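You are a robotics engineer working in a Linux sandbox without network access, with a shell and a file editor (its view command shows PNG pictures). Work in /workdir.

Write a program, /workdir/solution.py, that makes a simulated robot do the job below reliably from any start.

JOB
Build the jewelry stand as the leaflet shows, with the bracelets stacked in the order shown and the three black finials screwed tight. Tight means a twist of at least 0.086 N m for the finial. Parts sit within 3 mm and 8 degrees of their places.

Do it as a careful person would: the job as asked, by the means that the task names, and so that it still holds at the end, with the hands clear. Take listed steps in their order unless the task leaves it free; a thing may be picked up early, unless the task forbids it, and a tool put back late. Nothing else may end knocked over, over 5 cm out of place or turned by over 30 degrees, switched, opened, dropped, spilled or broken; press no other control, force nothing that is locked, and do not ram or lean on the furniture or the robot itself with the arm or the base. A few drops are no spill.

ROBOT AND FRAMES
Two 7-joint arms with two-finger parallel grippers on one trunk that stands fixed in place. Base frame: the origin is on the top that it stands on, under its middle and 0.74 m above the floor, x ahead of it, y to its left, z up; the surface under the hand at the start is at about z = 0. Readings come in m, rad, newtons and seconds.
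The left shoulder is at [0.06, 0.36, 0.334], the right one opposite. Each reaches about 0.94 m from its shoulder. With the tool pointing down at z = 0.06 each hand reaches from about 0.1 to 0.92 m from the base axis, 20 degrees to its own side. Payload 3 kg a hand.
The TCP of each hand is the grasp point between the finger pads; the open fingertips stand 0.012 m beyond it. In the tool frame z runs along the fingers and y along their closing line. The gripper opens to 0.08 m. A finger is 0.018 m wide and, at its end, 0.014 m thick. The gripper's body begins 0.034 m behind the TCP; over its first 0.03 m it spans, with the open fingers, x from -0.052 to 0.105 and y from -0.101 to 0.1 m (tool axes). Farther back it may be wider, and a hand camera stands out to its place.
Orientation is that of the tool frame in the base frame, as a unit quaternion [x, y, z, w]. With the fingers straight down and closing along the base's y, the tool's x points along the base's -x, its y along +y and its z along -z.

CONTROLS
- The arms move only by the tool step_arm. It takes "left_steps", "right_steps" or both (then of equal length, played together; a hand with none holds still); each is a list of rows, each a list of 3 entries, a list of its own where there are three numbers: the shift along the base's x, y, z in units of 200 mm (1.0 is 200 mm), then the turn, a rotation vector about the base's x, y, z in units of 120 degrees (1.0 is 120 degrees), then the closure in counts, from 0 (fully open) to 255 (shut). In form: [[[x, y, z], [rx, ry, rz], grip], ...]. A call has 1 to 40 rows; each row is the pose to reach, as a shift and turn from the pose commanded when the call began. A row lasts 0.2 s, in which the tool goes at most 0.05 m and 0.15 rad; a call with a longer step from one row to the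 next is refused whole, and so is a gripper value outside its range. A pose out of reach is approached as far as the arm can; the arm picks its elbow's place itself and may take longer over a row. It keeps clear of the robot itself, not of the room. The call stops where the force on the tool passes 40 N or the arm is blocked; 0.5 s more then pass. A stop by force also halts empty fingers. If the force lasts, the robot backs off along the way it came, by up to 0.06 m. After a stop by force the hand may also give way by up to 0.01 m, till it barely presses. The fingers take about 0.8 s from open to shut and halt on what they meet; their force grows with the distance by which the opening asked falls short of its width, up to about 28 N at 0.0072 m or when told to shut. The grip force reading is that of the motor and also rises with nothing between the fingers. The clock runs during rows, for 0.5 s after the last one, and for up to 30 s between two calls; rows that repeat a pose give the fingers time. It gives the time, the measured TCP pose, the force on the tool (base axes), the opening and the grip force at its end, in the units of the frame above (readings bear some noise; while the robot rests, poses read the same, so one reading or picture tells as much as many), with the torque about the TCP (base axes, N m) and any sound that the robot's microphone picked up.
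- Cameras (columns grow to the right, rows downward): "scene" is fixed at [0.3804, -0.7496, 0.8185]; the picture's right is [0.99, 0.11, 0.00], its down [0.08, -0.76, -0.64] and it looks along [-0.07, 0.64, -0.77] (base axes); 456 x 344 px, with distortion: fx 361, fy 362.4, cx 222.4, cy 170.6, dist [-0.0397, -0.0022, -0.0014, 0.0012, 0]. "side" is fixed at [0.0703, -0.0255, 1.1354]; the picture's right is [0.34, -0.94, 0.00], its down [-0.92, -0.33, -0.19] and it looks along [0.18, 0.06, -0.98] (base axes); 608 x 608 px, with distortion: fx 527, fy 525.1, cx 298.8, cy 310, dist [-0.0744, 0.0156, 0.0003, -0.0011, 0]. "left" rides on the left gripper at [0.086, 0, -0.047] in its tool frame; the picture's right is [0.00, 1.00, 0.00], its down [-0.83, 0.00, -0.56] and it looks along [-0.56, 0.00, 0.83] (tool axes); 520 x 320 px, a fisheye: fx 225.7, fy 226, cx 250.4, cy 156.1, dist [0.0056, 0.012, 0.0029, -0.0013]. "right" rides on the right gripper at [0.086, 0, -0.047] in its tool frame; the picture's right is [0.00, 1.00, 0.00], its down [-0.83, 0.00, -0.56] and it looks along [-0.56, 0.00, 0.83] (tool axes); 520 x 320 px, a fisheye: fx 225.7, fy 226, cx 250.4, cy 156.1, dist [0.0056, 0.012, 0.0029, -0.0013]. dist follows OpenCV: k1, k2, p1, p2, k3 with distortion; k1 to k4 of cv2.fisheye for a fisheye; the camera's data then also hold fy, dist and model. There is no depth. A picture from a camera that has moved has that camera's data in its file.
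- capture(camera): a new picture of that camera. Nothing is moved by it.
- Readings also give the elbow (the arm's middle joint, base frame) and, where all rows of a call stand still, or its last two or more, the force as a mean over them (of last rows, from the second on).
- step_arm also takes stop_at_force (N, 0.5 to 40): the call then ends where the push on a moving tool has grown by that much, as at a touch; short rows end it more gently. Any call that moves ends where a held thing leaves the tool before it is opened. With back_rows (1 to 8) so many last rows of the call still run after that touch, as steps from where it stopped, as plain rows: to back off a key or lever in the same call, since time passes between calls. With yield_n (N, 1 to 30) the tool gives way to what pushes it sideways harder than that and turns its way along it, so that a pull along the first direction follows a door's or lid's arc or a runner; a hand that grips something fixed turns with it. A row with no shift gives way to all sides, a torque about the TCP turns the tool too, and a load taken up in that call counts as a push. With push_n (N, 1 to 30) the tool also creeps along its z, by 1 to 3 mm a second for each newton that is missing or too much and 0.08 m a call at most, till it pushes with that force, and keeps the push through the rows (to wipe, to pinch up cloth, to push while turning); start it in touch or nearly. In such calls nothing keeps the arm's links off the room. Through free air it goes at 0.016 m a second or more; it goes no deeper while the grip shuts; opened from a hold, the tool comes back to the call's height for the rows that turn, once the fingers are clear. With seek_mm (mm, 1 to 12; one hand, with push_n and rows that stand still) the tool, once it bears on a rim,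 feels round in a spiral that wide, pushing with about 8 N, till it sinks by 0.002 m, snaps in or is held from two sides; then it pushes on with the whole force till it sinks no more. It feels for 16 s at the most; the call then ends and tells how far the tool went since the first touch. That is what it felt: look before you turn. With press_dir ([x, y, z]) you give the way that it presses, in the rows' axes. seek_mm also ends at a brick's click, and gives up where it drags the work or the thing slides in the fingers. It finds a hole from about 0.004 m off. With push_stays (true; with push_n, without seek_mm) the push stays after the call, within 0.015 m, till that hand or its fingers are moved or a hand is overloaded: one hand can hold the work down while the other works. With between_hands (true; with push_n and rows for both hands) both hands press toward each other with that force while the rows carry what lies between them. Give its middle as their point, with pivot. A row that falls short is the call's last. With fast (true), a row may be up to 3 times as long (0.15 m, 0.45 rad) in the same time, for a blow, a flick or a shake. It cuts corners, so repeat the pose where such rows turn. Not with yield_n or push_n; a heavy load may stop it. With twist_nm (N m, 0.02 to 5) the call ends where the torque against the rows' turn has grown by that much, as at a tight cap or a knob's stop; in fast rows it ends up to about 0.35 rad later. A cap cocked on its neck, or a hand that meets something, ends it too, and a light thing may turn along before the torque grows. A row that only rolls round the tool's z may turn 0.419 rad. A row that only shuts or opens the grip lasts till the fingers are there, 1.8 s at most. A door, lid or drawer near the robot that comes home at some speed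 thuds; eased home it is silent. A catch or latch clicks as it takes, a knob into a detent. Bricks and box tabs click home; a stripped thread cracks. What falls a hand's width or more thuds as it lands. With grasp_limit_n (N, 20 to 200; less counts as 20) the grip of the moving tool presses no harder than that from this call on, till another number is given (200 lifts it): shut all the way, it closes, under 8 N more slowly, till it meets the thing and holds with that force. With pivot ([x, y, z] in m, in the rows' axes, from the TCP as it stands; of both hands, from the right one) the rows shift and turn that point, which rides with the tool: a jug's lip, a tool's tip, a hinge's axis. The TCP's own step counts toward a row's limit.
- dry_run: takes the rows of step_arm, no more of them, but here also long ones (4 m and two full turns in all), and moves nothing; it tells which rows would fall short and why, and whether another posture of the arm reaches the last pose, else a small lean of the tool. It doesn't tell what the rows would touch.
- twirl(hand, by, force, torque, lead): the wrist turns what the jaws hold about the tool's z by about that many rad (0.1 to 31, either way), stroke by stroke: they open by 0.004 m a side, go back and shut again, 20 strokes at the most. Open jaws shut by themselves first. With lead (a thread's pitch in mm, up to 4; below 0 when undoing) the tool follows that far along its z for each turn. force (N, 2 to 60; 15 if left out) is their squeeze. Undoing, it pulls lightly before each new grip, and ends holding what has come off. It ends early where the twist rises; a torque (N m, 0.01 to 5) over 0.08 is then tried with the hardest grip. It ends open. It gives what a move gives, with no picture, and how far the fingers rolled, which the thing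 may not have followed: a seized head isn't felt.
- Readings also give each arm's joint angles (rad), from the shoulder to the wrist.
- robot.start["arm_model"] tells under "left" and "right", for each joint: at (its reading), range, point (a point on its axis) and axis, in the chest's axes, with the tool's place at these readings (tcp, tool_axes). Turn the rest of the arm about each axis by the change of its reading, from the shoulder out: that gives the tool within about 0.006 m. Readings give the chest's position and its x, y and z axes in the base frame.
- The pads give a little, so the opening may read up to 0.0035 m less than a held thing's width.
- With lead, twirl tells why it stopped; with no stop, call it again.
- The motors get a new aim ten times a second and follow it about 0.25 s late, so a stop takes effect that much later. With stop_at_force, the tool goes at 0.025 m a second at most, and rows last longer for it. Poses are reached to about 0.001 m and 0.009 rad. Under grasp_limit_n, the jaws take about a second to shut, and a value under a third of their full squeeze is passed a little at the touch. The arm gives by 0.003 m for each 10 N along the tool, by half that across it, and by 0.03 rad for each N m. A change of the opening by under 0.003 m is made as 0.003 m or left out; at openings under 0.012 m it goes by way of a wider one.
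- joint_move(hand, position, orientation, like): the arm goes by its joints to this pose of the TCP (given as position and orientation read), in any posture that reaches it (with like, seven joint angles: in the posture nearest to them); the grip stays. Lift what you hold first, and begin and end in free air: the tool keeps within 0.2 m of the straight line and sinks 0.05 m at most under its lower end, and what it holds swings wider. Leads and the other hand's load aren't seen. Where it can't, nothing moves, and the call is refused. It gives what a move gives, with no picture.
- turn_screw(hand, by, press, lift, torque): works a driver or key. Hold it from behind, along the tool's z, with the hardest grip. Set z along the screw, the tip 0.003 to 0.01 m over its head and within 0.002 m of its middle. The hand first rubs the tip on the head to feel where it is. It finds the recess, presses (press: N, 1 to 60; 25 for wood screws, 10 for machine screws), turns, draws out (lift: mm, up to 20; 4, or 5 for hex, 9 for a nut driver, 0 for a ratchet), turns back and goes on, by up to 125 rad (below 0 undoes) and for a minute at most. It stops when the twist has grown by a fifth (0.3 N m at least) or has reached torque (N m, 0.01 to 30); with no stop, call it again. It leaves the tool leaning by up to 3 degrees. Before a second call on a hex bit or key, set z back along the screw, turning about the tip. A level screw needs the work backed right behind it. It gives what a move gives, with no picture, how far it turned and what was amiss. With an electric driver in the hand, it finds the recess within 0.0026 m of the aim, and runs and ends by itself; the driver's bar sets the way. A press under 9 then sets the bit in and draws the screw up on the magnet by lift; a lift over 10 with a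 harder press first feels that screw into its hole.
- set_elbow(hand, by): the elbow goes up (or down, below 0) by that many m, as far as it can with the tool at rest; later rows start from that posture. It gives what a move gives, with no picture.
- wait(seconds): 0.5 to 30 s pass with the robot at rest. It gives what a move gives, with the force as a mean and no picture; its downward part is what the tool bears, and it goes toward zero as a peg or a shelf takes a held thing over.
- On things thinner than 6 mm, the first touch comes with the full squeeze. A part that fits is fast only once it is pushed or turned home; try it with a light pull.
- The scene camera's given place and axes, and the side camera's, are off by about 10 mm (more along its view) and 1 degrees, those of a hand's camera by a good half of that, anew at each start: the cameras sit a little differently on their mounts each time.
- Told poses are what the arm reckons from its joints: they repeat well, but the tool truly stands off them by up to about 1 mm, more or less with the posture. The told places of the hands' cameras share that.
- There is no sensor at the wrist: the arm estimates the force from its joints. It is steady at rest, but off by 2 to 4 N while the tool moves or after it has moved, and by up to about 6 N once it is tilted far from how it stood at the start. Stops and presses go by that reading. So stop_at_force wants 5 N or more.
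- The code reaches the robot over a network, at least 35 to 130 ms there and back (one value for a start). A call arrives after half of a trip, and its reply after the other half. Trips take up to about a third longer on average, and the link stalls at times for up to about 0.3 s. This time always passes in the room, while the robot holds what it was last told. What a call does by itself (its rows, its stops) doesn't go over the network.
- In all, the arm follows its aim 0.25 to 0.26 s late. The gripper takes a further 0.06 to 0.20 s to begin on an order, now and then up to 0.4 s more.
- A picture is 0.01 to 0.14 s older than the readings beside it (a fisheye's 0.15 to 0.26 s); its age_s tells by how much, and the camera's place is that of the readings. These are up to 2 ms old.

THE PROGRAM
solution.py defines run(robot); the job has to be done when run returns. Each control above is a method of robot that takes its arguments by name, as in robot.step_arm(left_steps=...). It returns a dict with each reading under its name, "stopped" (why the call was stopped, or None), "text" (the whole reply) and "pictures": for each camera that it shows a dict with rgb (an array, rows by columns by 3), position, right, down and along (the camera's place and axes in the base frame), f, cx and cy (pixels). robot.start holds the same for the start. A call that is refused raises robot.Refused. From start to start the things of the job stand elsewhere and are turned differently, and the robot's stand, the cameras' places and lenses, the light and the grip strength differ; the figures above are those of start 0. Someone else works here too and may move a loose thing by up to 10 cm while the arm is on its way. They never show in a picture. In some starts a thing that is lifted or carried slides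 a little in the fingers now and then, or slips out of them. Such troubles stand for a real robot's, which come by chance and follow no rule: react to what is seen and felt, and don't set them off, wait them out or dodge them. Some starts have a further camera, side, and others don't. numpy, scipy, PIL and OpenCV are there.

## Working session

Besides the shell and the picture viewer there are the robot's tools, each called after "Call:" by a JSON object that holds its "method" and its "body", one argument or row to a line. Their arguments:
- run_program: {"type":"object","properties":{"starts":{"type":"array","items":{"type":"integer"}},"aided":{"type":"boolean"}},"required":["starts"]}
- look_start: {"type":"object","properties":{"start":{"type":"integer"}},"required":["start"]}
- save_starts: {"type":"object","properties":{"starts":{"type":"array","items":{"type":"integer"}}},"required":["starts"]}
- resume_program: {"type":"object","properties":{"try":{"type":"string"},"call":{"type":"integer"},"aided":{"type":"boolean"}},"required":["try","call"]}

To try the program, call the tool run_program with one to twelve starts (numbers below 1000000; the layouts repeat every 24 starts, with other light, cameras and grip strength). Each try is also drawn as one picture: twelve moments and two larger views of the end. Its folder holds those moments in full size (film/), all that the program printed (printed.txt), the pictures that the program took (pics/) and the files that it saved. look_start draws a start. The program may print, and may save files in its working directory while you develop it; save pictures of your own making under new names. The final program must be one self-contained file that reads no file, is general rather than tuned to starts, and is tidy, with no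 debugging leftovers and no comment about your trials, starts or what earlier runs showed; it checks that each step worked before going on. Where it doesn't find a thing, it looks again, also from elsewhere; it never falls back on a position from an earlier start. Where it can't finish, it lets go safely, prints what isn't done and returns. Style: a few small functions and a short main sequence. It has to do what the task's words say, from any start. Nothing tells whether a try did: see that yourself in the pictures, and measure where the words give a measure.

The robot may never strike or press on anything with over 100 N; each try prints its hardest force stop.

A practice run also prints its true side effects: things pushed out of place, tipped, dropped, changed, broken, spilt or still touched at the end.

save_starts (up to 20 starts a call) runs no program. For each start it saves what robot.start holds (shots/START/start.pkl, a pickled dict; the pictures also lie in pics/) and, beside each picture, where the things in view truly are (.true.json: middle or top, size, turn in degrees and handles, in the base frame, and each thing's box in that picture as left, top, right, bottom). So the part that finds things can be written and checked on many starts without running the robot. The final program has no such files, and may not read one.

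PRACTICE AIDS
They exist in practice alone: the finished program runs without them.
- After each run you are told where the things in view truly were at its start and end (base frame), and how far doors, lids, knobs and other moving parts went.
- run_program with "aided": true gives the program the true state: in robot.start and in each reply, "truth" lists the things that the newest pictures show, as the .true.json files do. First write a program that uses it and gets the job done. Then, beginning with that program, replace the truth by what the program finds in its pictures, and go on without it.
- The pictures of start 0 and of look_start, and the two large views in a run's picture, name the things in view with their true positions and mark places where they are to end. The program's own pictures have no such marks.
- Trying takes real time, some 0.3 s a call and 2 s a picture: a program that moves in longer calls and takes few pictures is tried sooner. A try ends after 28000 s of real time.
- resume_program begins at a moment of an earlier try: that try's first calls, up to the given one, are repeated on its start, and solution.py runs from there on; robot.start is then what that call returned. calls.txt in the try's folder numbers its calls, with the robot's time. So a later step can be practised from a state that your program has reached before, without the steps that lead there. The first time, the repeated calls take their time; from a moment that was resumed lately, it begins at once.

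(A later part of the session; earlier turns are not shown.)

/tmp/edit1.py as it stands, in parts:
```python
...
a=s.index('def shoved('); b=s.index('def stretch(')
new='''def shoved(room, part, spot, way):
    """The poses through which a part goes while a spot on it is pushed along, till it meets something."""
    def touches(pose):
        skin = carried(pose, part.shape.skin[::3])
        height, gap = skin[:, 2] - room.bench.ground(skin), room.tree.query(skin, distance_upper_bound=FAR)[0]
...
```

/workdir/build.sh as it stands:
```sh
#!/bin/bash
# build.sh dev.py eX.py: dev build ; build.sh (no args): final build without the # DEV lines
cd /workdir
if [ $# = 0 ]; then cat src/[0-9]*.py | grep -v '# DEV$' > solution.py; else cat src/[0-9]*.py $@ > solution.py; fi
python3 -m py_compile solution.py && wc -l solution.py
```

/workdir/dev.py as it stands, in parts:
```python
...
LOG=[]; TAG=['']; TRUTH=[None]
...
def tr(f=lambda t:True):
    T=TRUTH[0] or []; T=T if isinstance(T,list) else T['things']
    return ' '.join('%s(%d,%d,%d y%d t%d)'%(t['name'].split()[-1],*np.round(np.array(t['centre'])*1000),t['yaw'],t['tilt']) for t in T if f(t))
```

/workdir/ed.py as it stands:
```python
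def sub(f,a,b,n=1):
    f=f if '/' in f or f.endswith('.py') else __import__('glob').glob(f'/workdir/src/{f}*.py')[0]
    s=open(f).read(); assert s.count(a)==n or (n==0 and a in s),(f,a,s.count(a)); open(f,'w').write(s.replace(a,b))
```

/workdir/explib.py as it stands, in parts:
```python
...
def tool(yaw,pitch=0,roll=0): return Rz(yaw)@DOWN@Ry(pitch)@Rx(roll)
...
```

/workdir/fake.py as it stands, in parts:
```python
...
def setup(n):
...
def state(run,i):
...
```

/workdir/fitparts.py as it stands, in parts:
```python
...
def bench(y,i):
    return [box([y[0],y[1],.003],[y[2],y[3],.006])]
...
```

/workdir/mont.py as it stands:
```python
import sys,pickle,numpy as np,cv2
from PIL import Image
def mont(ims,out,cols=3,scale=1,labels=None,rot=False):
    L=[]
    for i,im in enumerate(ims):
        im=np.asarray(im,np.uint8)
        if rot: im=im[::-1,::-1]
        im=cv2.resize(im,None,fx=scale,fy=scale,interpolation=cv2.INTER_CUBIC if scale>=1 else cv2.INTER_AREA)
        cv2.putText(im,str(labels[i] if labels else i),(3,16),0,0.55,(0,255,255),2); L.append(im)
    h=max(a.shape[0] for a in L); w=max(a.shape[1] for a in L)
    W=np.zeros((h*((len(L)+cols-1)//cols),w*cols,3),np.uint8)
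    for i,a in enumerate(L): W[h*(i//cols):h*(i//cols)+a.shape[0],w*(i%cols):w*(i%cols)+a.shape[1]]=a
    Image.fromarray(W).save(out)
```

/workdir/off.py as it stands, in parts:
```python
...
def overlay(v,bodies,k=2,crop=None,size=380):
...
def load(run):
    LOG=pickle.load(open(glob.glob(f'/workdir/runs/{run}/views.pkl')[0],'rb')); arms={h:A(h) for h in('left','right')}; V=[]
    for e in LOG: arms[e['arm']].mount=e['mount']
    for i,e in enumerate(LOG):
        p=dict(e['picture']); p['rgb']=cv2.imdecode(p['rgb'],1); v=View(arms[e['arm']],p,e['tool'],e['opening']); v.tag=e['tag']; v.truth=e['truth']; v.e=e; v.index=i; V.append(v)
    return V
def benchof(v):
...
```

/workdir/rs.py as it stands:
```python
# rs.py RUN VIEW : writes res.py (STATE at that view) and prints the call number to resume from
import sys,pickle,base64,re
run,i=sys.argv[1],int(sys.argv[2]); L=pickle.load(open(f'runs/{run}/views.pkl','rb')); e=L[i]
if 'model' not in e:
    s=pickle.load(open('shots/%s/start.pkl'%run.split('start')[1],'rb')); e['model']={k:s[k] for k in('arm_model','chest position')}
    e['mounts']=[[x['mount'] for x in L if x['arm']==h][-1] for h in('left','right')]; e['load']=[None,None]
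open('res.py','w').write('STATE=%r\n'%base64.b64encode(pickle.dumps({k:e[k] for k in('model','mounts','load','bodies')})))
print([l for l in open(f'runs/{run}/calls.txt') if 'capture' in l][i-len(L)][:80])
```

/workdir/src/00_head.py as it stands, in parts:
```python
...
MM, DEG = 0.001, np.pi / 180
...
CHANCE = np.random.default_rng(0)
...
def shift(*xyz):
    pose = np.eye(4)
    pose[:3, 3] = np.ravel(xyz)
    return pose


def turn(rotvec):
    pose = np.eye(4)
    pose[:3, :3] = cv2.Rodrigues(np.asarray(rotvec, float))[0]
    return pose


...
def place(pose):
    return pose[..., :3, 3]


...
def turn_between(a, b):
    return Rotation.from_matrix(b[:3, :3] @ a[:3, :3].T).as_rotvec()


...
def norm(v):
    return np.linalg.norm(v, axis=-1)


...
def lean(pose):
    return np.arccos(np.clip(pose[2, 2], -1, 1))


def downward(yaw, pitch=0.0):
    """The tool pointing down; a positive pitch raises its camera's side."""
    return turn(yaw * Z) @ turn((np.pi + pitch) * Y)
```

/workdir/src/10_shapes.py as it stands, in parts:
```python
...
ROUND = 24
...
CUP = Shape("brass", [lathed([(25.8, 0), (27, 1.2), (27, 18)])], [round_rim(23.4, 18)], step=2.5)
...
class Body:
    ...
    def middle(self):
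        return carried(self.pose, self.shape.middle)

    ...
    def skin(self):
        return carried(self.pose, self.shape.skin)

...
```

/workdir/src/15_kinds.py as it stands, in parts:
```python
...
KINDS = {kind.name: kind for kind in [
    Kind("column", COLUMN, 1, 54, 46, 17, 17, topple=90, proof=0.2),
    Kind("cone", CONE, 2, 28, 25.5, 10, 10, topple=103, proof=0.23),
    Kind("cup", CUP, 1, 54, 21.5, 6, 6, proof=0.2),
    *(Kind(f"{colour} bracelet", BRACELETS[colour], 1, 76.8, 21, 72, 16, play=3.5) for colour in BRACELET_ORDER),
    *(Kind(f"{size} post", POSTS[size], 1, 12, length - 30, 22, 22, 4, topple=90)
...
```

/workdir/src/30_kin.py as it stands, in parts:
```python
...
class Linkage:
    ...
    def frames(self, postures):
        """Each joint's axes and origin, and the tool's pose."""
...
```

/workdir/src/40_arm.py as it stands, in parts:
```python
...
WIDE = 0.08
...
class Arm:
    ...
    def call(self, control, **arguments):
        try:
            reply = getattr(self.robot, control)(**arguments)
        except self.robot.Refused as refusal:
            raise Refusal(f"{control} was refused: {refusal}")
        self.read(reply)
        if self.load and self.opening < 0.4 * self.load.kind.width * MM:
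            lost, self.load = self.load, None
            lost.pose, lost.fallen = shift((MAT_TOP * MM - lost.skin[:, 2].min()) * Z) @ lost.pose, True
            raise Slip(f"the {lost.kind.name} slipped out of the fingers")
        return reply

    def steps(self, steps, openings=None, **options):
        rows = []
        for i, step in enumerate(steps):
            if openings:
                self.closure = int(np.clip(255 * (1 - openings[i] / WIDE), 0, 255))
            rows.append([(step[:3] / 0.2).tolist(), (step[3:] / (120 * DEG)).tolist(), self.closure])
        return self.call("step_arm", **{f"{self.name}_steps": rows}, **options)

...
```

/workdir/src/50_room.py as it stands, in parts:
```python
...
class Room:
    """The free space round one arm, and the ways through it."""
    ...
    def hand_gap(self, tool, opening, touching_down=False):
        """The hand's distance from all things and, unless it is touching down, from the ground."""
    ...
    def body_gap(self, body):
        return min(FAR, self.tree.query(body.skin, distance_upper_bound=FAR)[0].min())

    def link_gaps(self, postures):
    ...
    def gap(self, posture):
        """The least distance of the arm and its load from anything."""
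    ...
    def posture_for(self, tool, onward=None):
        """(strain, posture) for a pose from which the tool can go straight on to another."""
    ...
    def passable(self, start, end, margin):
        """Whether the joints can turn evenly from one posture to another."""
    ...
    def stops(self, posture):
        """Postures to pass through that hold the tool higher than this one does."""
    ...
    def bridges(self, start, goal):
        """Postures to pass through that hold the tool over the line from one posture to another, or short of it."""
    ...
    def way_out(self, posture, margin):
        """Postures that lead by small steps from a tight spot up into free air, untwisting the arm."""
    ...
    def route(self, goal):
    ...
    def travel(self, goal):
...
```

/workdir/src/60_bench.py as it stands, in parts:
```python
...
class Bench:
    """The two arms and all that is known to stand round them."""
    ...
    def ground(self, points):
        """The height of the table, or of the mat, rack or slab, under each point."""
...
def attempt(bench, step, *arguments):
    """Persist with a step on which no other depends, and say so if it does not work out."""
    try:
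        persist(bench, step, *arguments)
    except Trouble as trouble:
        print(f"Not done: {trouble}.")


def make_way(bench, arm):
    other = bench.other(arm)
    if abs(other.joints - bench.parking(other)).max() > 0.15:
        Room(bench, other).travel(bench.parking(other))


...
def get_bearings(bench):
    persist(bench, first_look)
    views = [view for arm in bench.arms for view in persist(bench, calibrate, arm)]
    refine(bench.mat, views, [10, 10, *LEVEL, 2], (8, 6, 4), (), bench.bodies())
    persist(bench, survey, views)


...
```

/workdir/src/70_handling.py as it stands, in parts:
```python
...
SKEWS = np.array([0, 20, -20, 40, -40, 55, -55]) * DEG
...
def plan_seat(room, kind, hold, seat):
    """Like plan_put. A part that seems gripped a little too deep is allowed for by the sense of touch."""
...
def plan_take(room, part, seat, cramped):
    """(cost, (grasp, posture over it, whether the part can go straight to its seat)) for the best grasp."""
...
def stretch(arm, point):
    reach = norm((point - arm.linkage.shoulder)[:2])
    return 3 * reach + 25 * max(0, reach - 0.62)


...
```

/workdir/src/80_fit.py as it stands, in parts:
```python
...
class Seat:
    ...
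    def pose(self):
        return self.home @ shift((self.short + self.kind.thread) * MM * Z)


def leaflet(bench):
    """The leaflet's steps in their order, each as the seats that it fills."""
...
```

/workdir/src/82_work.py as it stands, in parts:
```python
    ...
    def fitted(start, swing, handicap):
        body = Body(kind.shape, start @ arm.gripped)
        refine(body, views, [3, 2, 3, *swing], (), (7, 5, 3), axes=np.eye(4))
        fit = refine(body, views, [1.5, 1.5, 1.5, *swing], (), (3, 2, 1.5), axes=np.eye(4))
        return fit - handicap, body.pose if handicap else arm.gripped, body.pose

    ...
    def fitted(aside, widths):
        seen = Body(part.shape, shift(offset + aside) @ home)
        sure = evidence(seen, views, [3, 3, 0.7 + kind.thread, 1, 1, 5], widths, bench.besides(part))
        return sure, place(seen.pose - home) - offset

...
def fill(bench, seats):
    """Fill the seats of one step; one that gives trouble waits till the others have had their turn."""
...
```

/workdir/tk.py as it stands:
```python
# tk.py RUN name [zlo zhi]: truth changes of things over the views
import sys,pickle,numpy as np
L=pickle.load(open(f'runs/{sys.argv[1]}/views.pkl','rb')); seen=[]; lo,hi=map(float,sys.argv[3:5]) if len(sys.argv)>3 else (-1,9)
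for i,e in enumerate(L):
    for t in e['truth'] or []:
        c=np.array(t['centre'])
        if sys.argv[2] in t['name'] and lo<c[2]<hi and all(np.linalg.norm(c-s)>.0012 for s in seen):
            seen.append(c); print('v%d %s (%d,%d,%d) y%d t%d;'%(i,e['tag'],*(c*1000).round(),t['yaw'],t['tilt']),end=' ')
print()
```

```bash
cd /workdir && cat > _t.py <<'EOF'
from fake import *
for run,i in (('036_start19',230),):
    r,b=state(run,i); a=[a for a in b.arms if a.load][0]; make_way(b,a); room=Room(b,a)
    seat=next(s for st in leaflet(b) for s in st if s.kind is a.load.kind and all(norm(place(p.pose-s.home))>.004 for p in b.fitted))
    q=plan_seat(room,seat.kind,a.hold,seat)[1][1]; L=a.linkage
    def show(q):
        T=L.frames(q)[2][0]; ld=Body(a.load.shape,T@a.hold)
        print(q,(place(T)*1e3).round(),T[:3,2],'hand %.0f link %.0f load %.0f'%(room.hand_gap(T,a.opening)*1e3,room.link_gaps(q)[0]*1e3,room.body_gap(ld)*1e3))
    for p in np.linspace(a.joints,q,7): show(p)
    print('stops')
    for s in room.stops(q): show(s); print('   ',room.passable(s,q,.007),room.passable(a.joints,s,.007))
    print(len(room.stops(a.joints)),[room.passable(a.joints,s,.007) for s in room.stops(a.joints)],len(room.bridges(a.joints,q)))
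EOF
python _t.py
```

```text
[ 0.1  0.  -0.1  3.   0.   0.2 -0.5] [ 379. -367.   74.] [-0.  0. -1.] hand 30 link 30 load 30
[-0.2  0.3  0.1  2.9  0.   0.2 -0.3] [ 317. -367.    3.] [-0.2  0.1 -1. ] hand -30 link 30 load 30
[-0.4  0.5  0.3  2.9  0.   0.2 -0. ] [ 252. -327.  -44.] [-0.4  0.2 -0.9] hand -30 link 30 load 30
[-0.7  0.8  0.5  2.9  0.1  0.2  0.3] [ 214. -250.  -55.] [-0.5  0.5 -0.7] hand -30 link 13 load 30
[-0.9  1.1  0.7  2.9  0.1  0.2  0.5] [ 225. -159.  -21.] [-0.4  0.7 -0.5] hand -30 link 14 load 30
[-1.2  1.3  1.   2.8  0.1  0.2  0.8] [292. -96.  57.] [-0.3  0.9 -0.3] hand 4 link 30 load 0
[-1.4  1.6  1.2  2.8  0.1  0.2  1.1] [394. -97. 171.] [ 0.  1. -0.] hand 30 link 30 load 25
stops
[-1.5  1.5  1.3  2.9  0.2  0.2  1.2] [394. -97. 231.] [ 0.  1. -0.] hand 30 link 30 load 30
    True False
[-1.2  1.6  1.4  2.7  0.2  0.1  1.2] [449. -54. 231.] [ 0.  1. -0.] hand 30 link 30 load 30
    True False
[-1.5  1.5  1.6  2.9  0.2  0.2  1.4] [394. -97. 321.] [ 0.  1. -0.] hand 30 link 30 load 30
    True False
[-1.2  1.5  1.6  2.7  0.2  0.1  1.4] [449. -54. 321.] [ 0.  1. -0.] hand 30 link 30 load 30
    True False
[-1.   1.5  1.6  2.5  0.2  0.1  1.4] [512.  -5. 321.] [ 0.  1. -0.] hand 30 link 30 load 30
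    True False
[-1.5  1.5  2.   2.9  0.3  0.2  1.7] [394. -97. 441.] [ 0.  1. -0.] hand 30 link 30 load 30
    True False
[-1.3  1.4  1.9  2.7  0.3  0.1  1.6] [449. -54. 441.] [ 0.  1. -0.] hand 30 link 30 load 30
    True False
[-1.   1.3  1.8  2.4  0.3  0.2  1.6] [512.  -5. 441.] [ 0.  1. -0.] hand 30 link 30 load 30
    True False
[ 0.  -0.5  0.   2.3  0.   1.3  1.1] [ 462. -360.  437.] [ 0.  0. -1.] hand 30 link 30 load 30
    False True
[ 0.  -0.3  0.   1.8  0.   1.6  1.1] [ 511. -360.  563.] [ 0.  0. -1.] hand 30 link 30 load 30
    False True
[ 0.6 -0.5  0.   2.3  0.   1.3  1.1] [ 392. -133.  437.] [ 0.  0. -1.] hand 30 link 30 load 30
    False True
[ 0.6 -0.3  0.   1.8  0.   1.6  1.1] [ 432. -105.  563.] [ 0.  0. -1.] hand 30 link 30 load 30
    False True
14 [True, True, True, True, True, True, True, True, True, True, True, True, True, True] 5
```

```bash
cd /workdir && cat > _e.py <<'EOF'
from ed import sub
sub('50','''                stops += self.way_out(start, margin) + self.way_out(goal, margin)
''','''                stops += [q for q in CHANCE.choice(stops, (60, 2)).mean(1) if self.gap(q) > 15 * MM]
                stops += self.way_out(start, margin) + self.way_out(goal, margin)
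''')
sub('82','''    room.travel(plan[1])
    for side''','''    try:
        room.travel(plan[1])
    except Trouble:
        arm.well_held = bench.whim < 1 + arm.load.moves if arm.load else False
        raise
    for side''') if 0 else 0
EOF
python _e.py; cat > _t.py <<'EOF'
from fake import *
for run,i in (('036_start4',267),('036_start19',230),('036_start4',267),('036_start19',230),('034_start80',28),('034_start80',28),('034_start80',28)):
    r,b=state(run,i); a=[a for a in b.arms if a.load][0]; make_way(b,a); room=Room(b,a)
    seat=next(s for st in leaflet(b) for s in st if s.kind is a.load.kind and all(norm(place(p.pose-s.home))>.004 for p in b.fitted))
    pl=plan_seat(room,seat.kind,a.hold,seat)[1]; t=time.time()
    try: W=room.route(pl[1]); print(run,seat.kind.name,place(a.tool)*1e3,*(place(a.linkage.frames(W)[2])*1e3).round(),'%.0f s'%(time.time()-t))
    except Trouble as e: print(run,e,'%.0f s'%(time.time()-t))
EOF
python _t.py; grep -v "^  \(stock\|carrier\|seen\|peck\|base\)" runs/036_start15/printed.txt | grep -B6 -m1 "no clear" | cut -c1-150; grep -A1 "^  seen red" runs/036_start17/printed.txt | cut -c1-170 | sed -n 4,12p; python tk.py 036_start17 resin | cut -c1-400
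```

```text
036_start4 short post [ 373.8 -298.9   76.6] [340. -81. 128.] [301. -72. 130.] [260. -93. 260.] [395. -48. 172.] 3 s
036_start19 short post [ 379.1 -366.6   74.3] [ 383. -299.  129.] [ 417. -156.   89.] [390. -71. 116.] [449. -54. 231.] [394. -97. 171.] 3 s
036_start4 short post [ 373.8 -298.9   76.6] [405.  -5. 124.] [330. -60. 141.] [395. -42. 179.] [395. -48. 172.] 2 s
036_start19 short post [ 379.1 -366.6   74.3] [ 383. -299.  129.] [ 411. -117.  138.] [449. -54. 231.] [394. -97. 171.] 2 s
034_start80 cone [410.1 344.5  96.6] [480. 341. 247.] [410. 344. 367.] [321. 258. 126.] [231. 172. 155.] [231. 172.  95.] 0 s
034_start80 cone [410.1 344.5  96.6] [480. 341. 247.] [410. 344. 367.] [321. 258. 126.] [231. 172. 155.] [231. 172.  95.] 0 s
034_start80 cone [410.1 344.5  96.6] [480. 341. 247.] [410. 344. 367.] [321. 258. 126.] [231. 172. 155.] [231. 172.  95.] 0 s
  settle v118 fit 0.79 lean 89.7 off flat 67.0 [ 35.44 217.04  26.4 ]
  shoves 120 cramp now 4.47
  shoves 70 cramp now 4.67
  hover v122 sure 0.40 pitch 42
  pushed [-19.82   2.66   0.  ] [-19.96   3.03  -0.38] [0.5 0.6 1.7]
column left [ 20.26 221.13  26.4 ]
Trying again: the left arm has no clear way.
  seen red bracelet
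Trying again: no red bracelet is in sight.
--
  seen red bracelet
Trying again: no red bracelet is in sight.
--
  seen red bracelet
Trying again: no red bracelet is in sight.
--
v0  (286,-280,14) y-90 t0; v0  (217,-176,14) y71 t0; v0  (481,-310,14) y81 t0; v116 red bracelet (287,-280,68) y-89 t0; v117 red bracelet (345,20,62) y147 t68; 
```

```bash
cd /workdir && cat > t16.py <<'EOF'
# lying parts at the leaflet's foot: is there a grasp?
from fake import *
name=sys.argv[1]; k=KINDS[name]; res=[]
for seed in range(int(sys.argv[2]),int(sys.argv[3])):
    rg=np.random.default_rng(seed); n=int(rg.integers(24)); r,b=setup(n); skip=int(rg.integers(k.count))
    for seat in (s for st in leaflet(b) for s in st):
        if seat.kind is k and not skip: break
        if seat.kind is k: skip-=1
        p=[p for p in b.loose if p.kind is seat.kind][0]; p.pose=seat.home; b.loose.remove(p); b.fitted.append(p)
    p=max([p for p in b.loose if p.kind is k],key=lambda p:p.middle[0]); lf=b.leaflets[0]; y=np.clip(p.middle[1]+rg.normal(0,.04),lf.middle[1]-.2,lf.middle[1]+.2); yaw=rg.uniform(0,6.28); T=cKDTree(lf.skin); back=rg.random()**2*.02
    for x in np.arange(-.07,.02,.001):
        p.pose=shift(lf.pose[0,3]+x,y,0)@turn(yaw*Z)@turn((k.topple or 90*(seed%2))*DEG*Y)@shift(-k.shape.middle); p.pose=shift((b.ground(p.skin)-p.skin[:,2]).max()*Z)@p.pose
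        if T.query(p.skin)[0].min()<.0025+back: break
    if Room(b,b.arms[0],p).body_gap(p)<.0012: continue
    o='%d L%d %s foot %.0f yaw %.0f'%(seed,n,(p.middle*1000).round(),x*1000,yaw/DEG); t=time.time()
    for cr,a in product((0,1),sorted(b.arms,key=lambda a:stretch(a,p.middle))):
        c,pl=plan_take(Room(b,a,p,parked=True),p,seat,cr)
        if pl: g=pl[0]; o+=' %s cr%d cost %.0f pitch %.0f open %.0f turns part %.0f axis.y %.1f'%(a.name[0],cr,c,np.arcsin(g.tool[2,0])/DEG,g.opening/MM,norm(turn_between(p.pose,g.tool@g.hold))/DEG,abs(g.hold[1,2])); break
    res.append(bool(pl)); print(o,'' if pl else 'NONE','%.0fs'%(time.time()-t),flush=True)
print(name,sum(res),len(res))
EOF
(timeout 500 python t16.py cone 0 14 > /tmp/a.txt &  timeout 500 python t16.py cone 14 28 > /tmp/b.txt; wait); cat /tmp/a.txt /tmp/b.txt
```

```text
0 L20 [493. 300.  16.] foot -26 yaw 15 l cr0 cost 31 pitch -0 open 40 turns part 20 axis.y 0.0  1s
2 L20 [505. 300.  16.] foot -14 yaw 293 l cr1 cost 45 pitch 0 open 56 turns part 55 axis.y 0.0  18s
4 L17 [492.  47.  16.] foot -27 yaw 351 l cr0 cost 25 pitch -0 open 37 turns part 0 axis.y 0.0  2s
6 L10 [435. -62.  16.] foot -29 yaw 133 r cr0 cost 26 pitch -22 open 54 turns part 40 axis.y 0.0  1s
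7 L22 [ 508. -173.   12.] foot -11 yaw 279 NONE 32s
9 L10 [ 422. -123.   16.] foot -42 yaw 217 r cr0 cost 14 pitch -22 open 36 turns part 0 axis.y 0.0  1s
10 L18 [503. -11.  16.] foot -16 yaw 298 r cr1 cost 45 pitch -6 open 68 turns part 55 axis.y 0.2  14s
11 L3 [492. 197.  16.] foot -27 yaw 216 r cr0 cost 37 pitch -0 open 54 turns part 40 axis.y 0.0  1s
12 L14 [505. 111.  16.] foot -14 yaw 68 NONE 37s
13 L21 [507. -30.  15.] foot -12 yaw 292 NONE 21s
cone 7 10
15 L22 [ 497. -154.   16.] foot -22 yaw 124 r cr1 cost 23 pitch 39 open 48 turns part 20 axis.y 0.1  21s
16 L12 [493. 147.  16.] foot -26 yaw 34 NONE 29s
17 L17 [486.  68.  16.] foot -33 yaw 201 l cr0 cost 28 pitch 22 open 36 turns part 0 axis.y 0.0  1s
18 L21 [504. 180.  14.] foot -15 yaw 101 r cr1 cost 33 pitch 49 open 55 turns part 55 axis.y 0.1  44s
19 L14 [504. 109.  13.] foot -15 yaw 99 NONE 28s
20 L21 [491. 273.  16.] foot -28 yaw 44 l cr0 cost 32 pitch 44 open 38 turns part 0 axis.y 0.0  1s
21 L7 [504.  91.  15.] foot -15 yaw 255 l cr1 cost 46 pitch 29 open 67 turns part 55 axis.y 0.1  18s
22 L18 [485. -30.  16.] foot -34 yaw 32 r cr0 cost 34 pitch 12 open 42 turns part 20 axis.y 0.0  1s
23 L0 [499. -45.  16.] foot -20 yaw 46 r cr0 cost 36 pitch 22 open 43 turns part 20 axis.y 0.0  1s
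24 L9 [484.  65.  16.] foot -35 yaw 207 l cr0 cost 40 pitch -12 open 52 turns part 40 axis.y 0.0  1s
25 L12 [506.  50.  14.] foot -13 yaw 78 NONE 29s
26 L20 [481. 250.  16.] foot -38 yaw 24 l cr0 cost 36 pitch -0 open 54 turns part 40 axis.y 0.0  1s
27 L0 [495. -23.  16.] foot -24 yaw 44 r cr1 cost 32 pitch 21 open 40 turns part 0 axis.y 0.1  26s
cone 10 13
```

```bash
cd /workdir && cat > _e.py <<'EOF'
from ed import sub
sub('70','''yaw + k * np.pi + skew, skew
    else:
        for angle''','''yaw + k * np.pi + skew, skew
        for skew, side in product(SKEWS[:3], (-1, 1)) if kind.turns == ROUND else ():  # from end to end
            yield 9 + 16 * abs(skew), part.middle, yaw + side * np.pi / 2 + skew, skew
    else:
        for angle''')
EOF
python _e.py; (timeout 500 python t16.py cone 0 14 > /tmp/a.txt &  timeout 500 python t16.py cone 14 28 > /tmp/b.txt; wait); cat /tmp/a.txt /tmp/b.txt | grep -v "axis.y 0.0"
cat > e11.py <<'EOF'
# drops onto the leaflet's foot: cones, then posts
RNG=np.random.default_rng(); LEFT={'cone':3,'tall post':1,'medium post':1}; T0=time.time()
_pi=put_in
def put_in(bench,arm,seat):
    name=seat.kind.name
    if LEFT.get(name):
        room=Room(bench,arm); lf=bench.leaflets[0]; foot=place(arm.hold)
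        for k in range(400):
            y=np.clip(arm.load.middle[1]-.03+RNG.normal(0,.06),lf.middle[1]-.19,lf.middle[1]+.19)
            T=downward(RNG.uniform(0,6.3),np.arcsin(arm.tool[2,0])+RNG.normal(0,.15)); L=T@arm.hold
            if 'post' in name and L[0,2]<.05: continue
            T=shift(np.array([lf.pose[0,3]+RNG.uniform(-.04,-.005)-.02*('post' in name),y,RNG.uniform(.03,.07)])-place(L))@T
            if 'post' not in name and lean(L)<.25: continue
            q=room.posture_for(T)[1] if room.hand_gap(T,arm.opening+.01)>.012 else None
            if q is not None and room.gap(q)>.01:
                room.travel(q); LEFT[name]-=1; print('>>> DROP',name,arm.load.middle/MM,'v%d'%len(LOG))
                arm.steps([np.zeros(6)]*4,[min(WIDE,arm.opening+.02)]*3+[0]); print('>>> still held'); break
    return _pi(bench,arm,seat)
_fe=fetch
def fetch(bench,seat):
    if time.time()-T0>1700: raise SystemError('time')
    return _fe(bench,seat)
_tk=take
def take(bench,arm,part,g,*a):
    print('  TAKE open %.0f turns %.0f axis.y %.1f'%(g.opening/MM,norm(turn_between(part.pose,g.tool@g.hold))/DEG,abs(g.hold[1,2])),tr(lambda t:norm(t['centre']-part.middle)<.03)); _tk(bench,arm,part,g,*a)
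@wrap
def run(robot):
    bench=Bench(robot); get_bearings(bench)
    for seats in islice(leaflet(bench),6):
        seats=[s for s in seats if s.kind.name in LEFT]
        if seats:
            TAG[0]=seats[0].kind.name
            try: fill(bench,seats)
            except Trouble as t: print('FAILSTEP',t,'v%d'%len(LOG)); attempt(bench,stand_clear)
    print('DONE')
EOF
./build.sh dev.py e11.py
```

```text
7 L22 [ 508. -173.   12.] foot -11 yaw 279 NONE 32s
10 L18 [503. -11.  16.] foot -16 yaw 298 r cr1 cost 41 pitch -12 open 68 turns part 20 axis.y 1.0  15s
12 L14 [505. 111.  16.] foot -14 yaw 68 l cr1 cost 39 pitch -8 open 70 turns part 0 axis.y 1.0  19s
13 L21 [507. -30.  15.] foot -12 yaw 292 NONE 28s
cone 8 10
16 L12 [493. 147.  16.] foot -26 yaw 34 NONE 28s
18 L21 [504. 180.  14.] foot -15 yaw 101 r cr0 cost 44 pitch 33 open 70 turns part 20 axis.y 1.0  1s
19 L14 [504. 109.  13.] foot -15 yaw 99 r cr1 cost 44 pitch -4 open 69 turns part 20 axis.y 1.0  33s
21 L7 [504.  91.  15.] foot -15 yaw 255 l cr1 cost 36 pitch -7 open 70 turns part 0 axis.y 1.0  20s
25 L12 [506.  50.  14.] foot -13 yaw 78 l cr1 cost 37 pitch -8 open 70 turns part 0 axis.y 1.0  18s
27 L0 [495. -23.  16.] foot -24 yaw 44 r cr1 cost 44 pitch 32 open 68 turns part 20 axis.y 1.0  35s
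cone 12 13
2137 solution.py
```

Call:
{"method": "run_program", "body": {
  "starts": [17,19,22,23],
  "aided": true
}}

```text
start 17: the program ran to its end; ended at 1179 s after 517 calls; force stops 1, the hardest at 40 N; side effects: none; picture: runs/037_start17/film.png
truly, at the start (base frame, m): marble base middle [0.346, 0.05, 0.026], turned -90.0 degrees; bracelet column middle [0.365, -0.172, 0.042], turned 36.0 degrees; resin bracelet middle [0.286, -0.28, 0.014], turned -90.0 degrees; resin bracelet middle [0.217, -0.176, 0.014], turned 71.0 degrees; resin bracelet middle [0.481, -0.31, 0.014], turned 81.0 degrees; ring cone middle [0.476, 0.113, 0.035], turned -104.0 degrees; ring cone middle [0.466, 0.054, 0.035], turned -142.0 degrees; earring cup middle [0.464, -0.025, 0.015], turned -90.0 degrees; tall brass post middle [0.441, 0.305, 0.111], turned -90.0 degrees; necklace bar middle [0.229, 0.235, 0.015], turned -2.0 degrees; medium brass post middle [0.441, 0.36, 0.091], turned -90.0 degrees; necklace bar middle [0.258, 0.47, 0.013], turned 156.0 degrees; short brass post middle [0.441, 0.25, 0.071], turned -90.0 degrees; necklace bar middle [0.38, 0.361, 0.02], turned -116.0 degrees; finial middle [0.199, 0.333, 0.012], turned -15.0 degrees; finial middle [0.243, 0.081, 0.018], turned 111.0 degrees
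truly, at the end (base frame, m): marble base middle [0.346, 0.05, 0.026], turned -90.0 degrees; bracelet column middle [0.365, -0.172, 0.042], turned 36.0 degrees; resin bracelet middle [0.286, -0.28, 0.014], turned -90.0 degrees; resin bracelet middle [0.217, -0.176, 0.014], turned 71.0 degrees; resin bracelet middle [0.481, -0.31, 0.014], turned 81.0 degrees; ring cone middle [0.314, 0.062, 0.053], turned -158.0 degrees; ring cone middle [0.53, -0.13, 0.01], turned 3.0 degrees; earring cup middle [0.464, -0.025, 0.015], turned -90.0 degrees; tall brass post middle [0.441, 0.305, 0.111], turned -90.0 degrees; necklace bar middle [0.229, 0.235, 0.015], turned -2.0 degrees; medium brass post middle [0.441, 0.36, 0.091], turned -90.0 degrees; necklace bar middle [0.258, 0.47, 0.013], turned 156.0 degrees; short brass post middle [0.441, 0.25, 0.071], turned -90.0 degrees; necklace bar middle [0.38, 0.361, 0.02], turned -116.0 degrees; finial middle [0.199, 0.333, 0.012], turned -15.0 degrees; finial middle [0.243, 0.081, 0.018], turned 111.0 degrees

start 19: the program ran to its end; ended at 1302 s after 605 calls; force stops 0; side effects: none; picture: runs/037_start19/film.png
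truly, at the start (base frame, m): marble base middle [0.346, 0.0, 0.026], turned -90.0 degrees; bracelet column middle [0.469, -0.179, 0.042], turned -96.0 degrees; resin bracelet middle [0.191, -0.349, 0.012], turned 74.0 degrees; resin bracelet middle [0.12, -0.217, 0.008], turned -65.0 degrees; resin bracelet middle [0.486, -0.298, 0.014], turned -5.0 degrees; ring cone middle [0.455, 0.093, 0.035], turned 158.0 degrees; ring cone middle [0.466, 0.03, 0.035], turned -90.0 degrees; earring cup middle [0.466, -0.047, 0.015], turned 9.0 degrees; tall brass post middle [0.441, 0.255, 0.111], turned -90.0 degrees; necklace bar middle [0.23, 0.212, 0.015], turned -135.0 degrees; medium brass post middle [0.441, 0.31, 0.091], turned -90.0 degrees; necklace bar middle [0.28, 0.434, 0.009], turned 179.0 degrees; short brass post middle [0.441, 0.2, 0.071], turned -90.0 degrees; necklace bar middle [0.356, 0.24, 0.023], turned -90.0 degrees; finial middle [0.199, 0.334, 0.012], turned -52.0 degrees; finial middle [0.313, 0.302, 0.018], turned 174.0 degrees
truly, at the end (base frame, m): marble base middle [0.346, 0.0, 0.026], turned -90.0 degrees; bracelet column middle [0.469, -0.179, 0.042], turned -96.0 degrees; resin bracelet middle [0.191, -0.349, 0.012], turned 74.0 degrees; resin bracelet middle [0.12, -0.217, 0.008], turned -65.0 degrees; resin bracelet middle [0.486, -0.298, 0.014], turned -5.0 degrees; ring cone middle [0.314, -0.036, 0.053], turned 152.0 degrees; ring cone middle [0.314, 0.012, 0.053], turned 163.0 degrees; earring cup middle [0.461, -0.064, 0.015], turned 12.0 degrees; tall brass post middle [0.525, 0.1, 0.006], turned -90.0 degrees; necklace bar middle [0.23, 0.212, 0.015], turned -135.0 degrees; medium brass post middle [0.441, 0.31, 0.091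], turned -90.0 degrees; necklace bar middle [0.28, 0.434, 0.009], turned 179.0 degrees; short brass post middle [0.441, 0.2, 0.071], turned -90.0 degrees; necklace bar middle [0.356, 0.24, 0.023], turned -90.0 degrees; finial middle [0.199, 0.334, 0.012], turned -52.0 degrees; finial middle [0.313, 0.302, 0.018], turned 174.0 degrees

start 22: the program ran to its end; ended at 1197 s after 559 calls; force stops 0; side effects: none; picture: runs/037_start22/film.png
truly, at the start (base frame, m): marble base middle [0.346, -0.05, 0.026], turned -90.0 degrees; bracelet column middle [0.47, -0.265, 0.042], turned 171.0 degrees; resin bracelet middle [0.234, -0.399, 0.014], turned -119.0 degrees; resin bracelet middle [0.266, -0.264, 0.014], turned -150.0 degrees; resin bracelet middle [0.403, -0.4, 0.014], turned 79.0 degrees; ring cone middle [0.478, -0.049, 0.035], turned 23.0 degrees; ring cone middle [0.481, -0.185, 0.035], turned 140.0 degrees; earring cup middle [0.469, 0.03, 0.015], turned 13.0 degrees; tall brass post middle [0.441, 0.205, 0.111], turned -90.0 degrees; necklace bar middle [0.427, 0.346, 0.015], turned 99.0 degrees; medium brass post middle [0.441, 0.26, 0.091], turned -90.0 degrees; necklace bar middle [0.321, 0.213, 0.023], turned 103.0 degrees; short brass post middle [0.441, 0.15, 0.071], turned -90.0 degrees; necklace bar middle [0.223, 0.301, 0.015], turned -142.0 degrees; finial middle [0.488, 0.206, 0.018], turned -22.0 degrees; finial middle [0.288, 0.405, 0.012], turned -92.0 degrees
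truly, at the end (base frame, m): marble base middle [0.341, -0.05, 0.026], turned -92.0 degrees; bracelet column middle [0.464, -0.267, 0.042], turned 170.0 degrees; resin bracelet middle [0.234, -0.399, 0.014], turned -119.0 degrees; resin bracelet middle [0.266, -0.264, 0.014], turned -150.0 degrees; resin bracelet middle [0.422, -0.341, 0.014], turned 79.0 degrees; ring cone middle [0.307, -0.085, 0.053], turned 63.0 degrees; ring cone middle [0.516, -0.266, 0.01], turned -133.0 degrees; earring cup middle [0.469, 0.03, 0.015], turned 13.0 degrees; tall brass post middle [0.441, 0.205, 0.111], turned -90.0 degrees; necklace bar middle [0.427, 0.346, 0.015], turned 99.0 degrees; medium brass post middle [0.441, 0.26, 0.091], turned -90.0 degrees; necklace bar middle [0.321, 0.213, 0.023], turned 103.0 degrees; short brass post middle [0.441, 0.15, 0.071], turned -90.0 degrees; necklace bar middle [0.223, 0.301, 0.015], turned -142.0 degrees; finial middle [0.488, 0.206, 0.018], turned -22.0 degrees; finial middle [0.288, 0.405, 0.012], turned -92.0 degrees

start 23: the program ran to its end; ended at 1297 s after 619 calls; force stops 0; side effects: none; picture: runs/037_start23/film.png
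truly, at the start (base frame, m): marble base middle [0.296, 0.0, 0.026], turned -90.0 degrees; bracelet column middle [0.328, -0.218, 0.042], turned 146.0 degrees; resin bracelet middle [0.206, -0.319, 0.014], turned -180.0 degrees; resin bracelet middle [0.236, -0.215, 0.014], turned -90.0 degrees; resin bracelet middle [0.428, -0.312, 0.014], turned 178.0 degrees; ring cone middle [0.423, 0.074, 0.035], turned -97.0 degrees; ring cone middle [0.416, 0.03, 0.035], turned -90.0 degrees; earring cup middle [0.415, -0.107, 0.015], turned -102.0 degrees; tall brass post middle [0.391, 0.255, 0.111], turned -90.0 degrees; necklace bar middle [0.252, 0.262, 0.015], turned 178.0 degrees; medium brass post middle [0.391, 0.31, 0.091], turned -90.0 degrees; necklace bar middle [0.269, 0.388, 0.015], turned 89.0 degrees; short brass post middle [0.391, 0.2, 0.071], turned -90.0 degrees; necklace bar middle [0.151, 0.145, 0.014], turned -173.0 degrees; finial middle [0.195, 0.059, 0.018], turned 82.0 degrees; finial middle [0.151, 0.216, 0.012], turned -173.0 degrees
truly, at the end (base frame, m): marble base middle [0.296, 0.0, 0.026], turned -90.0 degrees; bracelet column middle [0.328, -0.218, 0.042], turned 146.0 degrees; resin bracelet middle [0.206, -0.319, 0.014], turned -180.0 degrees; resin bracelet middle [0.236, -0.215, 0.014], turned -90.0 degrees; resin bracelet middle [0.428, -0.312, 0.014], turned 178.0 degrees; ring cone middle [0.264, -0.036, 0.053], turned -20.0 degrees; ring cone middle [0.264, 0.012, 0.053], turned -47.0 degrees; earring cup middle [0.415, -0.107, 0.015], turned -102.0 degrees; tall brass post middle [0.466, 0.097, 0.006], turned 90.0 degrees; necklace bar middle [0.252, 0.262, 0.015], turned 178.0 degrees; medium brass post middle [0.391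, 0.31, 0.091], turned -90.0 degrees; necklace bar middle [0.269, 0.388, 0.015], turned 89.0 degrees; short brass post middle [0.391, 0.2, 0.071], turned -90.0 degrees; necklace bar middle [0.151, 0.145, 0.014], turned -173.0 degrees; finial middle [0.195, 0.059, 0.018], turned 82.0 degrees; finial middle [0.151, 0.216, 0.012], turned -173.0 degrees
```

```bash
cd /workdir; for s in 17 19 22 23; do echo "== $s"; grep -E "^(>>>|Trying|  TAKE|  pushed|  gripped|  set down|  !!|  settle|  ##.*hardest|  seated)" runs/037_start$s/printed.txt | sed -E 's/ +/ /g; s/\.[0-9]+([] ])/\1/g; s/gripped \[[^]]*\]/g/; s/Trying again: the//; s/off flat [0-9]* //; s/##.*hardest/##/; s/ fit 0//; s/ out of the fingers//; s/seated.*/seated/' | cut -c1-75 | tr '\n' ';'; echo; done
```

```text
== 17
 settle v18 lean 0 [465 54 36]; TAKE open 38 turns 0 axis.y 0 cone(466,54,35 y-142 t0); g [-1 -0 -0] 0 True;>>> DROP cone [488 -33 85] v22; cone slipped.; settle v28 lean 0 [475 113 35]; TAKE open 38 turns 0 axis.y 0 cone(476,113,35 y-104 t0); g [-0 0 -0] 0 True;>>> DROP cone [470 115 77] v34; cone slipped.; settle v40 lean 0 [477 109 35]; TAKE open 38 turns 0 axis.y 0 cone(478,110,35 y-150 t0); g [-1 2 -0] 0 True;>>> DROP cone [474 67 87] v46; cone slipped.; settle v52 lean 0 [484 74 35]; TAKE open 38 turns 0 axis.y 0 cone(485,74,35 y-116 t0); g [-1 2. 1] 0 True; seated; settle v61 lean 108 [504 -82 13]; TAKE open 70 turns 0 axis.y 0 cone(505,-83,12 y19 t108); g [-2. 2 20] 0 False; ## at 40 N | stopped in row 2 (right hand): the force on the tool passed i; !! lift stopped [-9 -2 42] [-0 -0 6]; cone slipped.; settle v72 lean 102 [ 522 -107 8]; cone cannot be gripped where it lies.; settle v82 lean 101 [ 520 -109. 11]; pushed [ 4 -19 0. ] [ 4 -18 0] [ 1 -0 1]; settle v87 lean 103 [ 523 -119 10]; pushed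 [ 8 -18 0. ] [ 8 -17 0] [ 0. -1. 2]; settle v92 lean 107 [ 526 -131 11]; pushed [16 10 0. ] [15 10 0] [-2 0 4]; settle v97 lean 107 [ 531 -127 8]; cone cannot be gripped where it lies.; settle v107 lean 0 [313 62 53]; cone is not where it was.; settle v117 lean 101 [ 528 -130 11]; cone cannot be gripped where it lies.; settle v127 lean 106 [ 545 -106 12]; cone cannot be gripped where it lies.;
== 19
 settle v18 lean 0 [454 93 35]; TAKE open 38 turns 0 axis.y 0 cone(455,93,35 y158 t0); g [-1 -0 -2] 0 True;>>> DROP cone [501 8 76] v22; cone slipped.; settle v28 lean 0 [465 30 35 ]; TAKE open 38 turns 0 axis.y 0 cone(466,30,35 y-90 t0); g [-0 1 -1] 0 True;>>> DROP cone [501 -19 94] v34; cone slipped.; settle v40 lean 103 [485 -15 16]; TAKE open 54 turns 40 axis.y 0 cone(485,-16,16 y61 t103); g [ 0 -0 1] 0 False; set down [ 410 -374 40] lean 8 3.660402198096234; settle v47 lean 103 [ 395 -351 17]; TAKE open 37 turns 0 axis.y 0 cone(395,-351,16 y7 t103); g [ 0 -1 -0] 0 False; set down [ 385 -323 37] lean 19 0.30575885402553404; settle v54 lean 0 [ 394 -328 34]; TAKE open 38 turns 0 axis.y 0 cone(394,-329,35 y86 t0); g [-0 -0 -0] 0 True; seated; settle v63 lean 50 [503 11 27 ]; TAKE open 38 turns 0 axis.y 0 cone(527,7,30 y-161 t43); g [-1 0 -1] 0 False; set down [ 283 -226 34] lean 1 1.5506301425259328; settle v70 lean 104 [ 291 -241 15 ]; TAKE open 36 turns 0 axis.y 0 cone(291,-242,16 y-127 t103); g [-2. 1 -1] 0 False; !! refused left [ 1 0 0 1 0 1 -2] [0 0 0 1 0 1 0] [ 1 0 -0 1 0 1 0]; set down [ 258 -226 37 ] lean 27 -0.8480578549107803; settle v77 lean 0 [ 272 -226 34]; TAKE open 38 turns 0 axis.y 0 cone(273,-227,35 y40 t0); g [-1 1 -1] 0 True; seated; TAKE open 23 turns 0 axis.y 0 post(441,255,111 y-90 t0); g [-0 1. -1] 0 True;>>> DROP tall post [509 183 158] v90; tall post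 slipped.; settle v96 lean 89 [508 91 4 ]; pushed [ 5 19 0. ] [ 6 17 1] [ 1 -1 4]; settle v101 lean 89 [512 93 2]; pushed [ 4 19 0. ] [ 3 18 0] [-1 2 2]; settle v106 lean 89 [512 94. 2]; pushed [13 14 0. ] [12 14. 0] [-3 0 2]; settle v111 lean 89 [512 94 5]; pushed [19 2 0. ] [19 2 0] [-0 0 -2]; settle v116 lean 90 [519 95 2]; tall post cannot be gripped where it lies.; settle v126 lean 89 [518 95 4]; pushed [ 5 -19 0. ] [ 4 -17 1] [-2 1 6]; settle v131 lean 90 [520 92 2]; tall post cannot be gripped where it lies.; settle v141 lean 89 [517 93 5]; pushed [ 8 17 0. ] [ 9 17 0] [-1 2 -1];
== 22
 settle v18 lean 0 [478 -49 35]; TAKE open 38 turns 0 axis.y 0 cone(478,-49,35 y23 t0); g [ 2 -0 1] 0 True;>>> DROP cone [501 -87 85] v22; cone slipped.; settle v28 lean 0 [ 480 -185 35]; TAKE open 38 turns 0 axis.y 0 cone(481,-185,35 y140 t0); g [ 1. -0 0] 0 True;>>> DROP cone [ 519 -225 92 ] v34; cone slipped.; settle v40 lean 102 [ 476 -110 16]; TAKE open 36 turns 0 axis.y 0 cone(476,-110,16 y-104 t103); g [2 0 1] 0 False; set down [ 359 -575 34 ] lean 26 1.9789072068703562; settle v47 lean 0 [ 373 -582 29]; TAKE open 38 turns 0 axis.y 0 cone(374,-583,29 y-78 t0); g [ 2 -0 1] 0 True; !! refused right [-0 0 -0 2 0 0 0 ] [-0 0 0 2 0 -0 -3] [-0 0 0 2 -0 0 -2]; !! refused right [-0 -0 0 2 0 0 0] [-0 0 0 2 0 -0 -3] [-0 0 0 2 -0 -0 -3 ];>>> DROP cone [ 505 -234 90] v53; cone slipped.; settle v59 lean 104 [ 437 -150 17]; TAKE open 69 turns 20 axis.y 1 cone(437,-150,16 y-24 t103); g [10 0 5] 0 False; fingers missed the cone.; settle v70 lean 103 [ 436 -180 16 ]; TAKE open 42 turns 20 axis.y 0 cone(437,-181,16 y-20 t103); g [1 0 0] 0 False; set down [ 333 -576 36] lean 24 -0.6840029381947922; settle v77 lean 103 [ 308 -589 10]; TAKE open 36 turns 0 axis.y 0 cone(308,-589,10 y-69 t103); g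 [1 0 2] 0 False; set down [ 359 -600 32] lean 26 1.1201123725750466; settle v84 lean 0 [ 380 -614 29]; TAKE open 38 turns 0 axis.y 0 cone(380,-614,29 y-100 t0); g [2 0 1] 0 True; seated; settle v93 lean 103 [ 516 -282 10]; TAKE open 47 turns 20 axis.y 0 cone(516,-282,10 y-154 t103); g [ 5 -2 13] 0 False; fingers missed the cone.; settle v104 lean 103 [ 516 -266 10]; pushed [-0 20. 0. ] [ 0 19 0] [ 3 -2 0]; settle v109 lean 103 [ 517 -266 10 ]; pushed [ 4 19 0. ] [ 4 19 0] [ 3 -1 0]; settle v114 lean 104 [ 516 -266 10]; pushed [-4 19 0. ] [-4 19 0] [ 3 -0 1]; settle v119 lean 103 [ 517 -265 10]; pushed [ 1 19 0. ] [ 1 19 -0] [ 4 -1 0]; settle v124 lean 103 [ 516 -266 10]; pushed [-4 19 0. ] [-3 19 0] [ 3 -0 0];
== 23
 settle v18 lean 0 [415 30 36]; TAKE open 38 turns 0 axis.y 0 cone(416,30,35 y-90 t0); g [ 0 -0 0] 0 True;>>> DROP cone [446 26 87] v22; cone slipped.; settle v28 lean 0 [422 74 35]; TAKE open 38 turns 0 axis.y 0 cone(423,74,35 y-97 t0); g [-0 1 -2. ] 0 True;>>> DROP cone [445 61 59] v34; cone slipped.; settle v40 lean 42 [466 65 31]; TAKE open 40 turns 20 axis.y 0 cone(467,65,30 y-91 t44); g [-0 0 -0] 0 False; set down [ 359 -524 35] lean 9 4.11599706180521; settle v47 lean 0 [ 365 -535 29]; TAKE open 38 turns 0 axis.y 0 cone(365,-536,29 y-1 t0); g [ 0 -0 -0] 0 True;>>> DROP cone [ 428 -191 97] v53; cone slipped.; settle v59 lean 103 [399. -2 16]; TAKE open 38 turns 0 axis.y 0 cone(398,-2,16 y67 t103); g [-1. 0 -1] 0 False; set down [ 409 -448 32] lean 27 -0.09477870604172878; settle v66 lean 0 [ 420 -462 29 ]; TAKE open 38 turns 0 axis.y 0 cone(420,-463,29 y27 t0); g [-0 1 -0] 0 True; seated; settle v75 lean 44 [ 466 -184 31 ]; TAKE open 39 turns 20 axis.y 0 cone(467,-185,30 y84 t44); g [-1. 1 -0] 0 False; !! refused right [ 1 0 -0 2 0 -0 -2] [-0 -0 -0 2 0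 0 1] [ 0 -0 -0 2 0 0 1]; set down [ 411 -548 35] lean 16 3.2159970618052047; settle v82 lean 0 [ 409 -564 29]; TAKE open 38 turns 0 axis.y 0 cone(409,-565,29 y151 t0); g [-1 -0 0] 0 True; seated; TAKE open 23 turns 0 axis.y 0 post(391,255,111 y-90 t0); g [ 0 -1 -1] 0 True;>>> DROP tall post [423 182 141] v95; tall post slipped.; settle v101 lean 89 [458 85 4]; pushed [18 -6 0. ] [18 -5 0 ] [-2. -0 -0]; settle v106 lean 90 [464 82 4]; tall post cannot be gripped where it lies.; settle v116 lean 89 [464 84 5]; tall post cannot be gripped where it lies.; settle v126 lean 89 [463 83 6]; pushed [ 3 19 0. ] [ 3 19 0] [-1 -1 -2]; settle v131 lean 89 [466 97 5]; tall post cannot be gripped where it lies.; settle v141 lean 88 [465 -4 7]; tall post cannot be gripped where it lies.;
```

```bash
cd /workdir && cat > _t.py <<'EOF'
from off import *
ims=[];lab=[]
for run,idx,kn in (('037_start17',(61,72,97),'cone'),('037_start22',(93,97,104),'cone'),('037_start19',(96,141),'tall post')):
    V=load(run)
    for i in idx:
        b=benchof(V[min(i+4,len(V)-1)] if (run,i)!=('037_start22',97) else V[i]); P=[p for p in b.loose if p.kind.name==kn] or [p for p in benchof(V[i]).loose if p.kind.name==kn]
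        big=Body(CUP if kn=='cone' else P[0].shape,shift(P[0].middle)@np.diag([2.2,2.2,1,1]) if kn=='cone' else P[0].pose)
        ims.append(overlay(V[i],P[:1]+b.leaflets,3,big)); lab.append(run[-2:]+' %d'%i)
mont(ims,'/tmp/a.png',4,1,lab)
EOF
python _t.py
```

```text
(no output)
```

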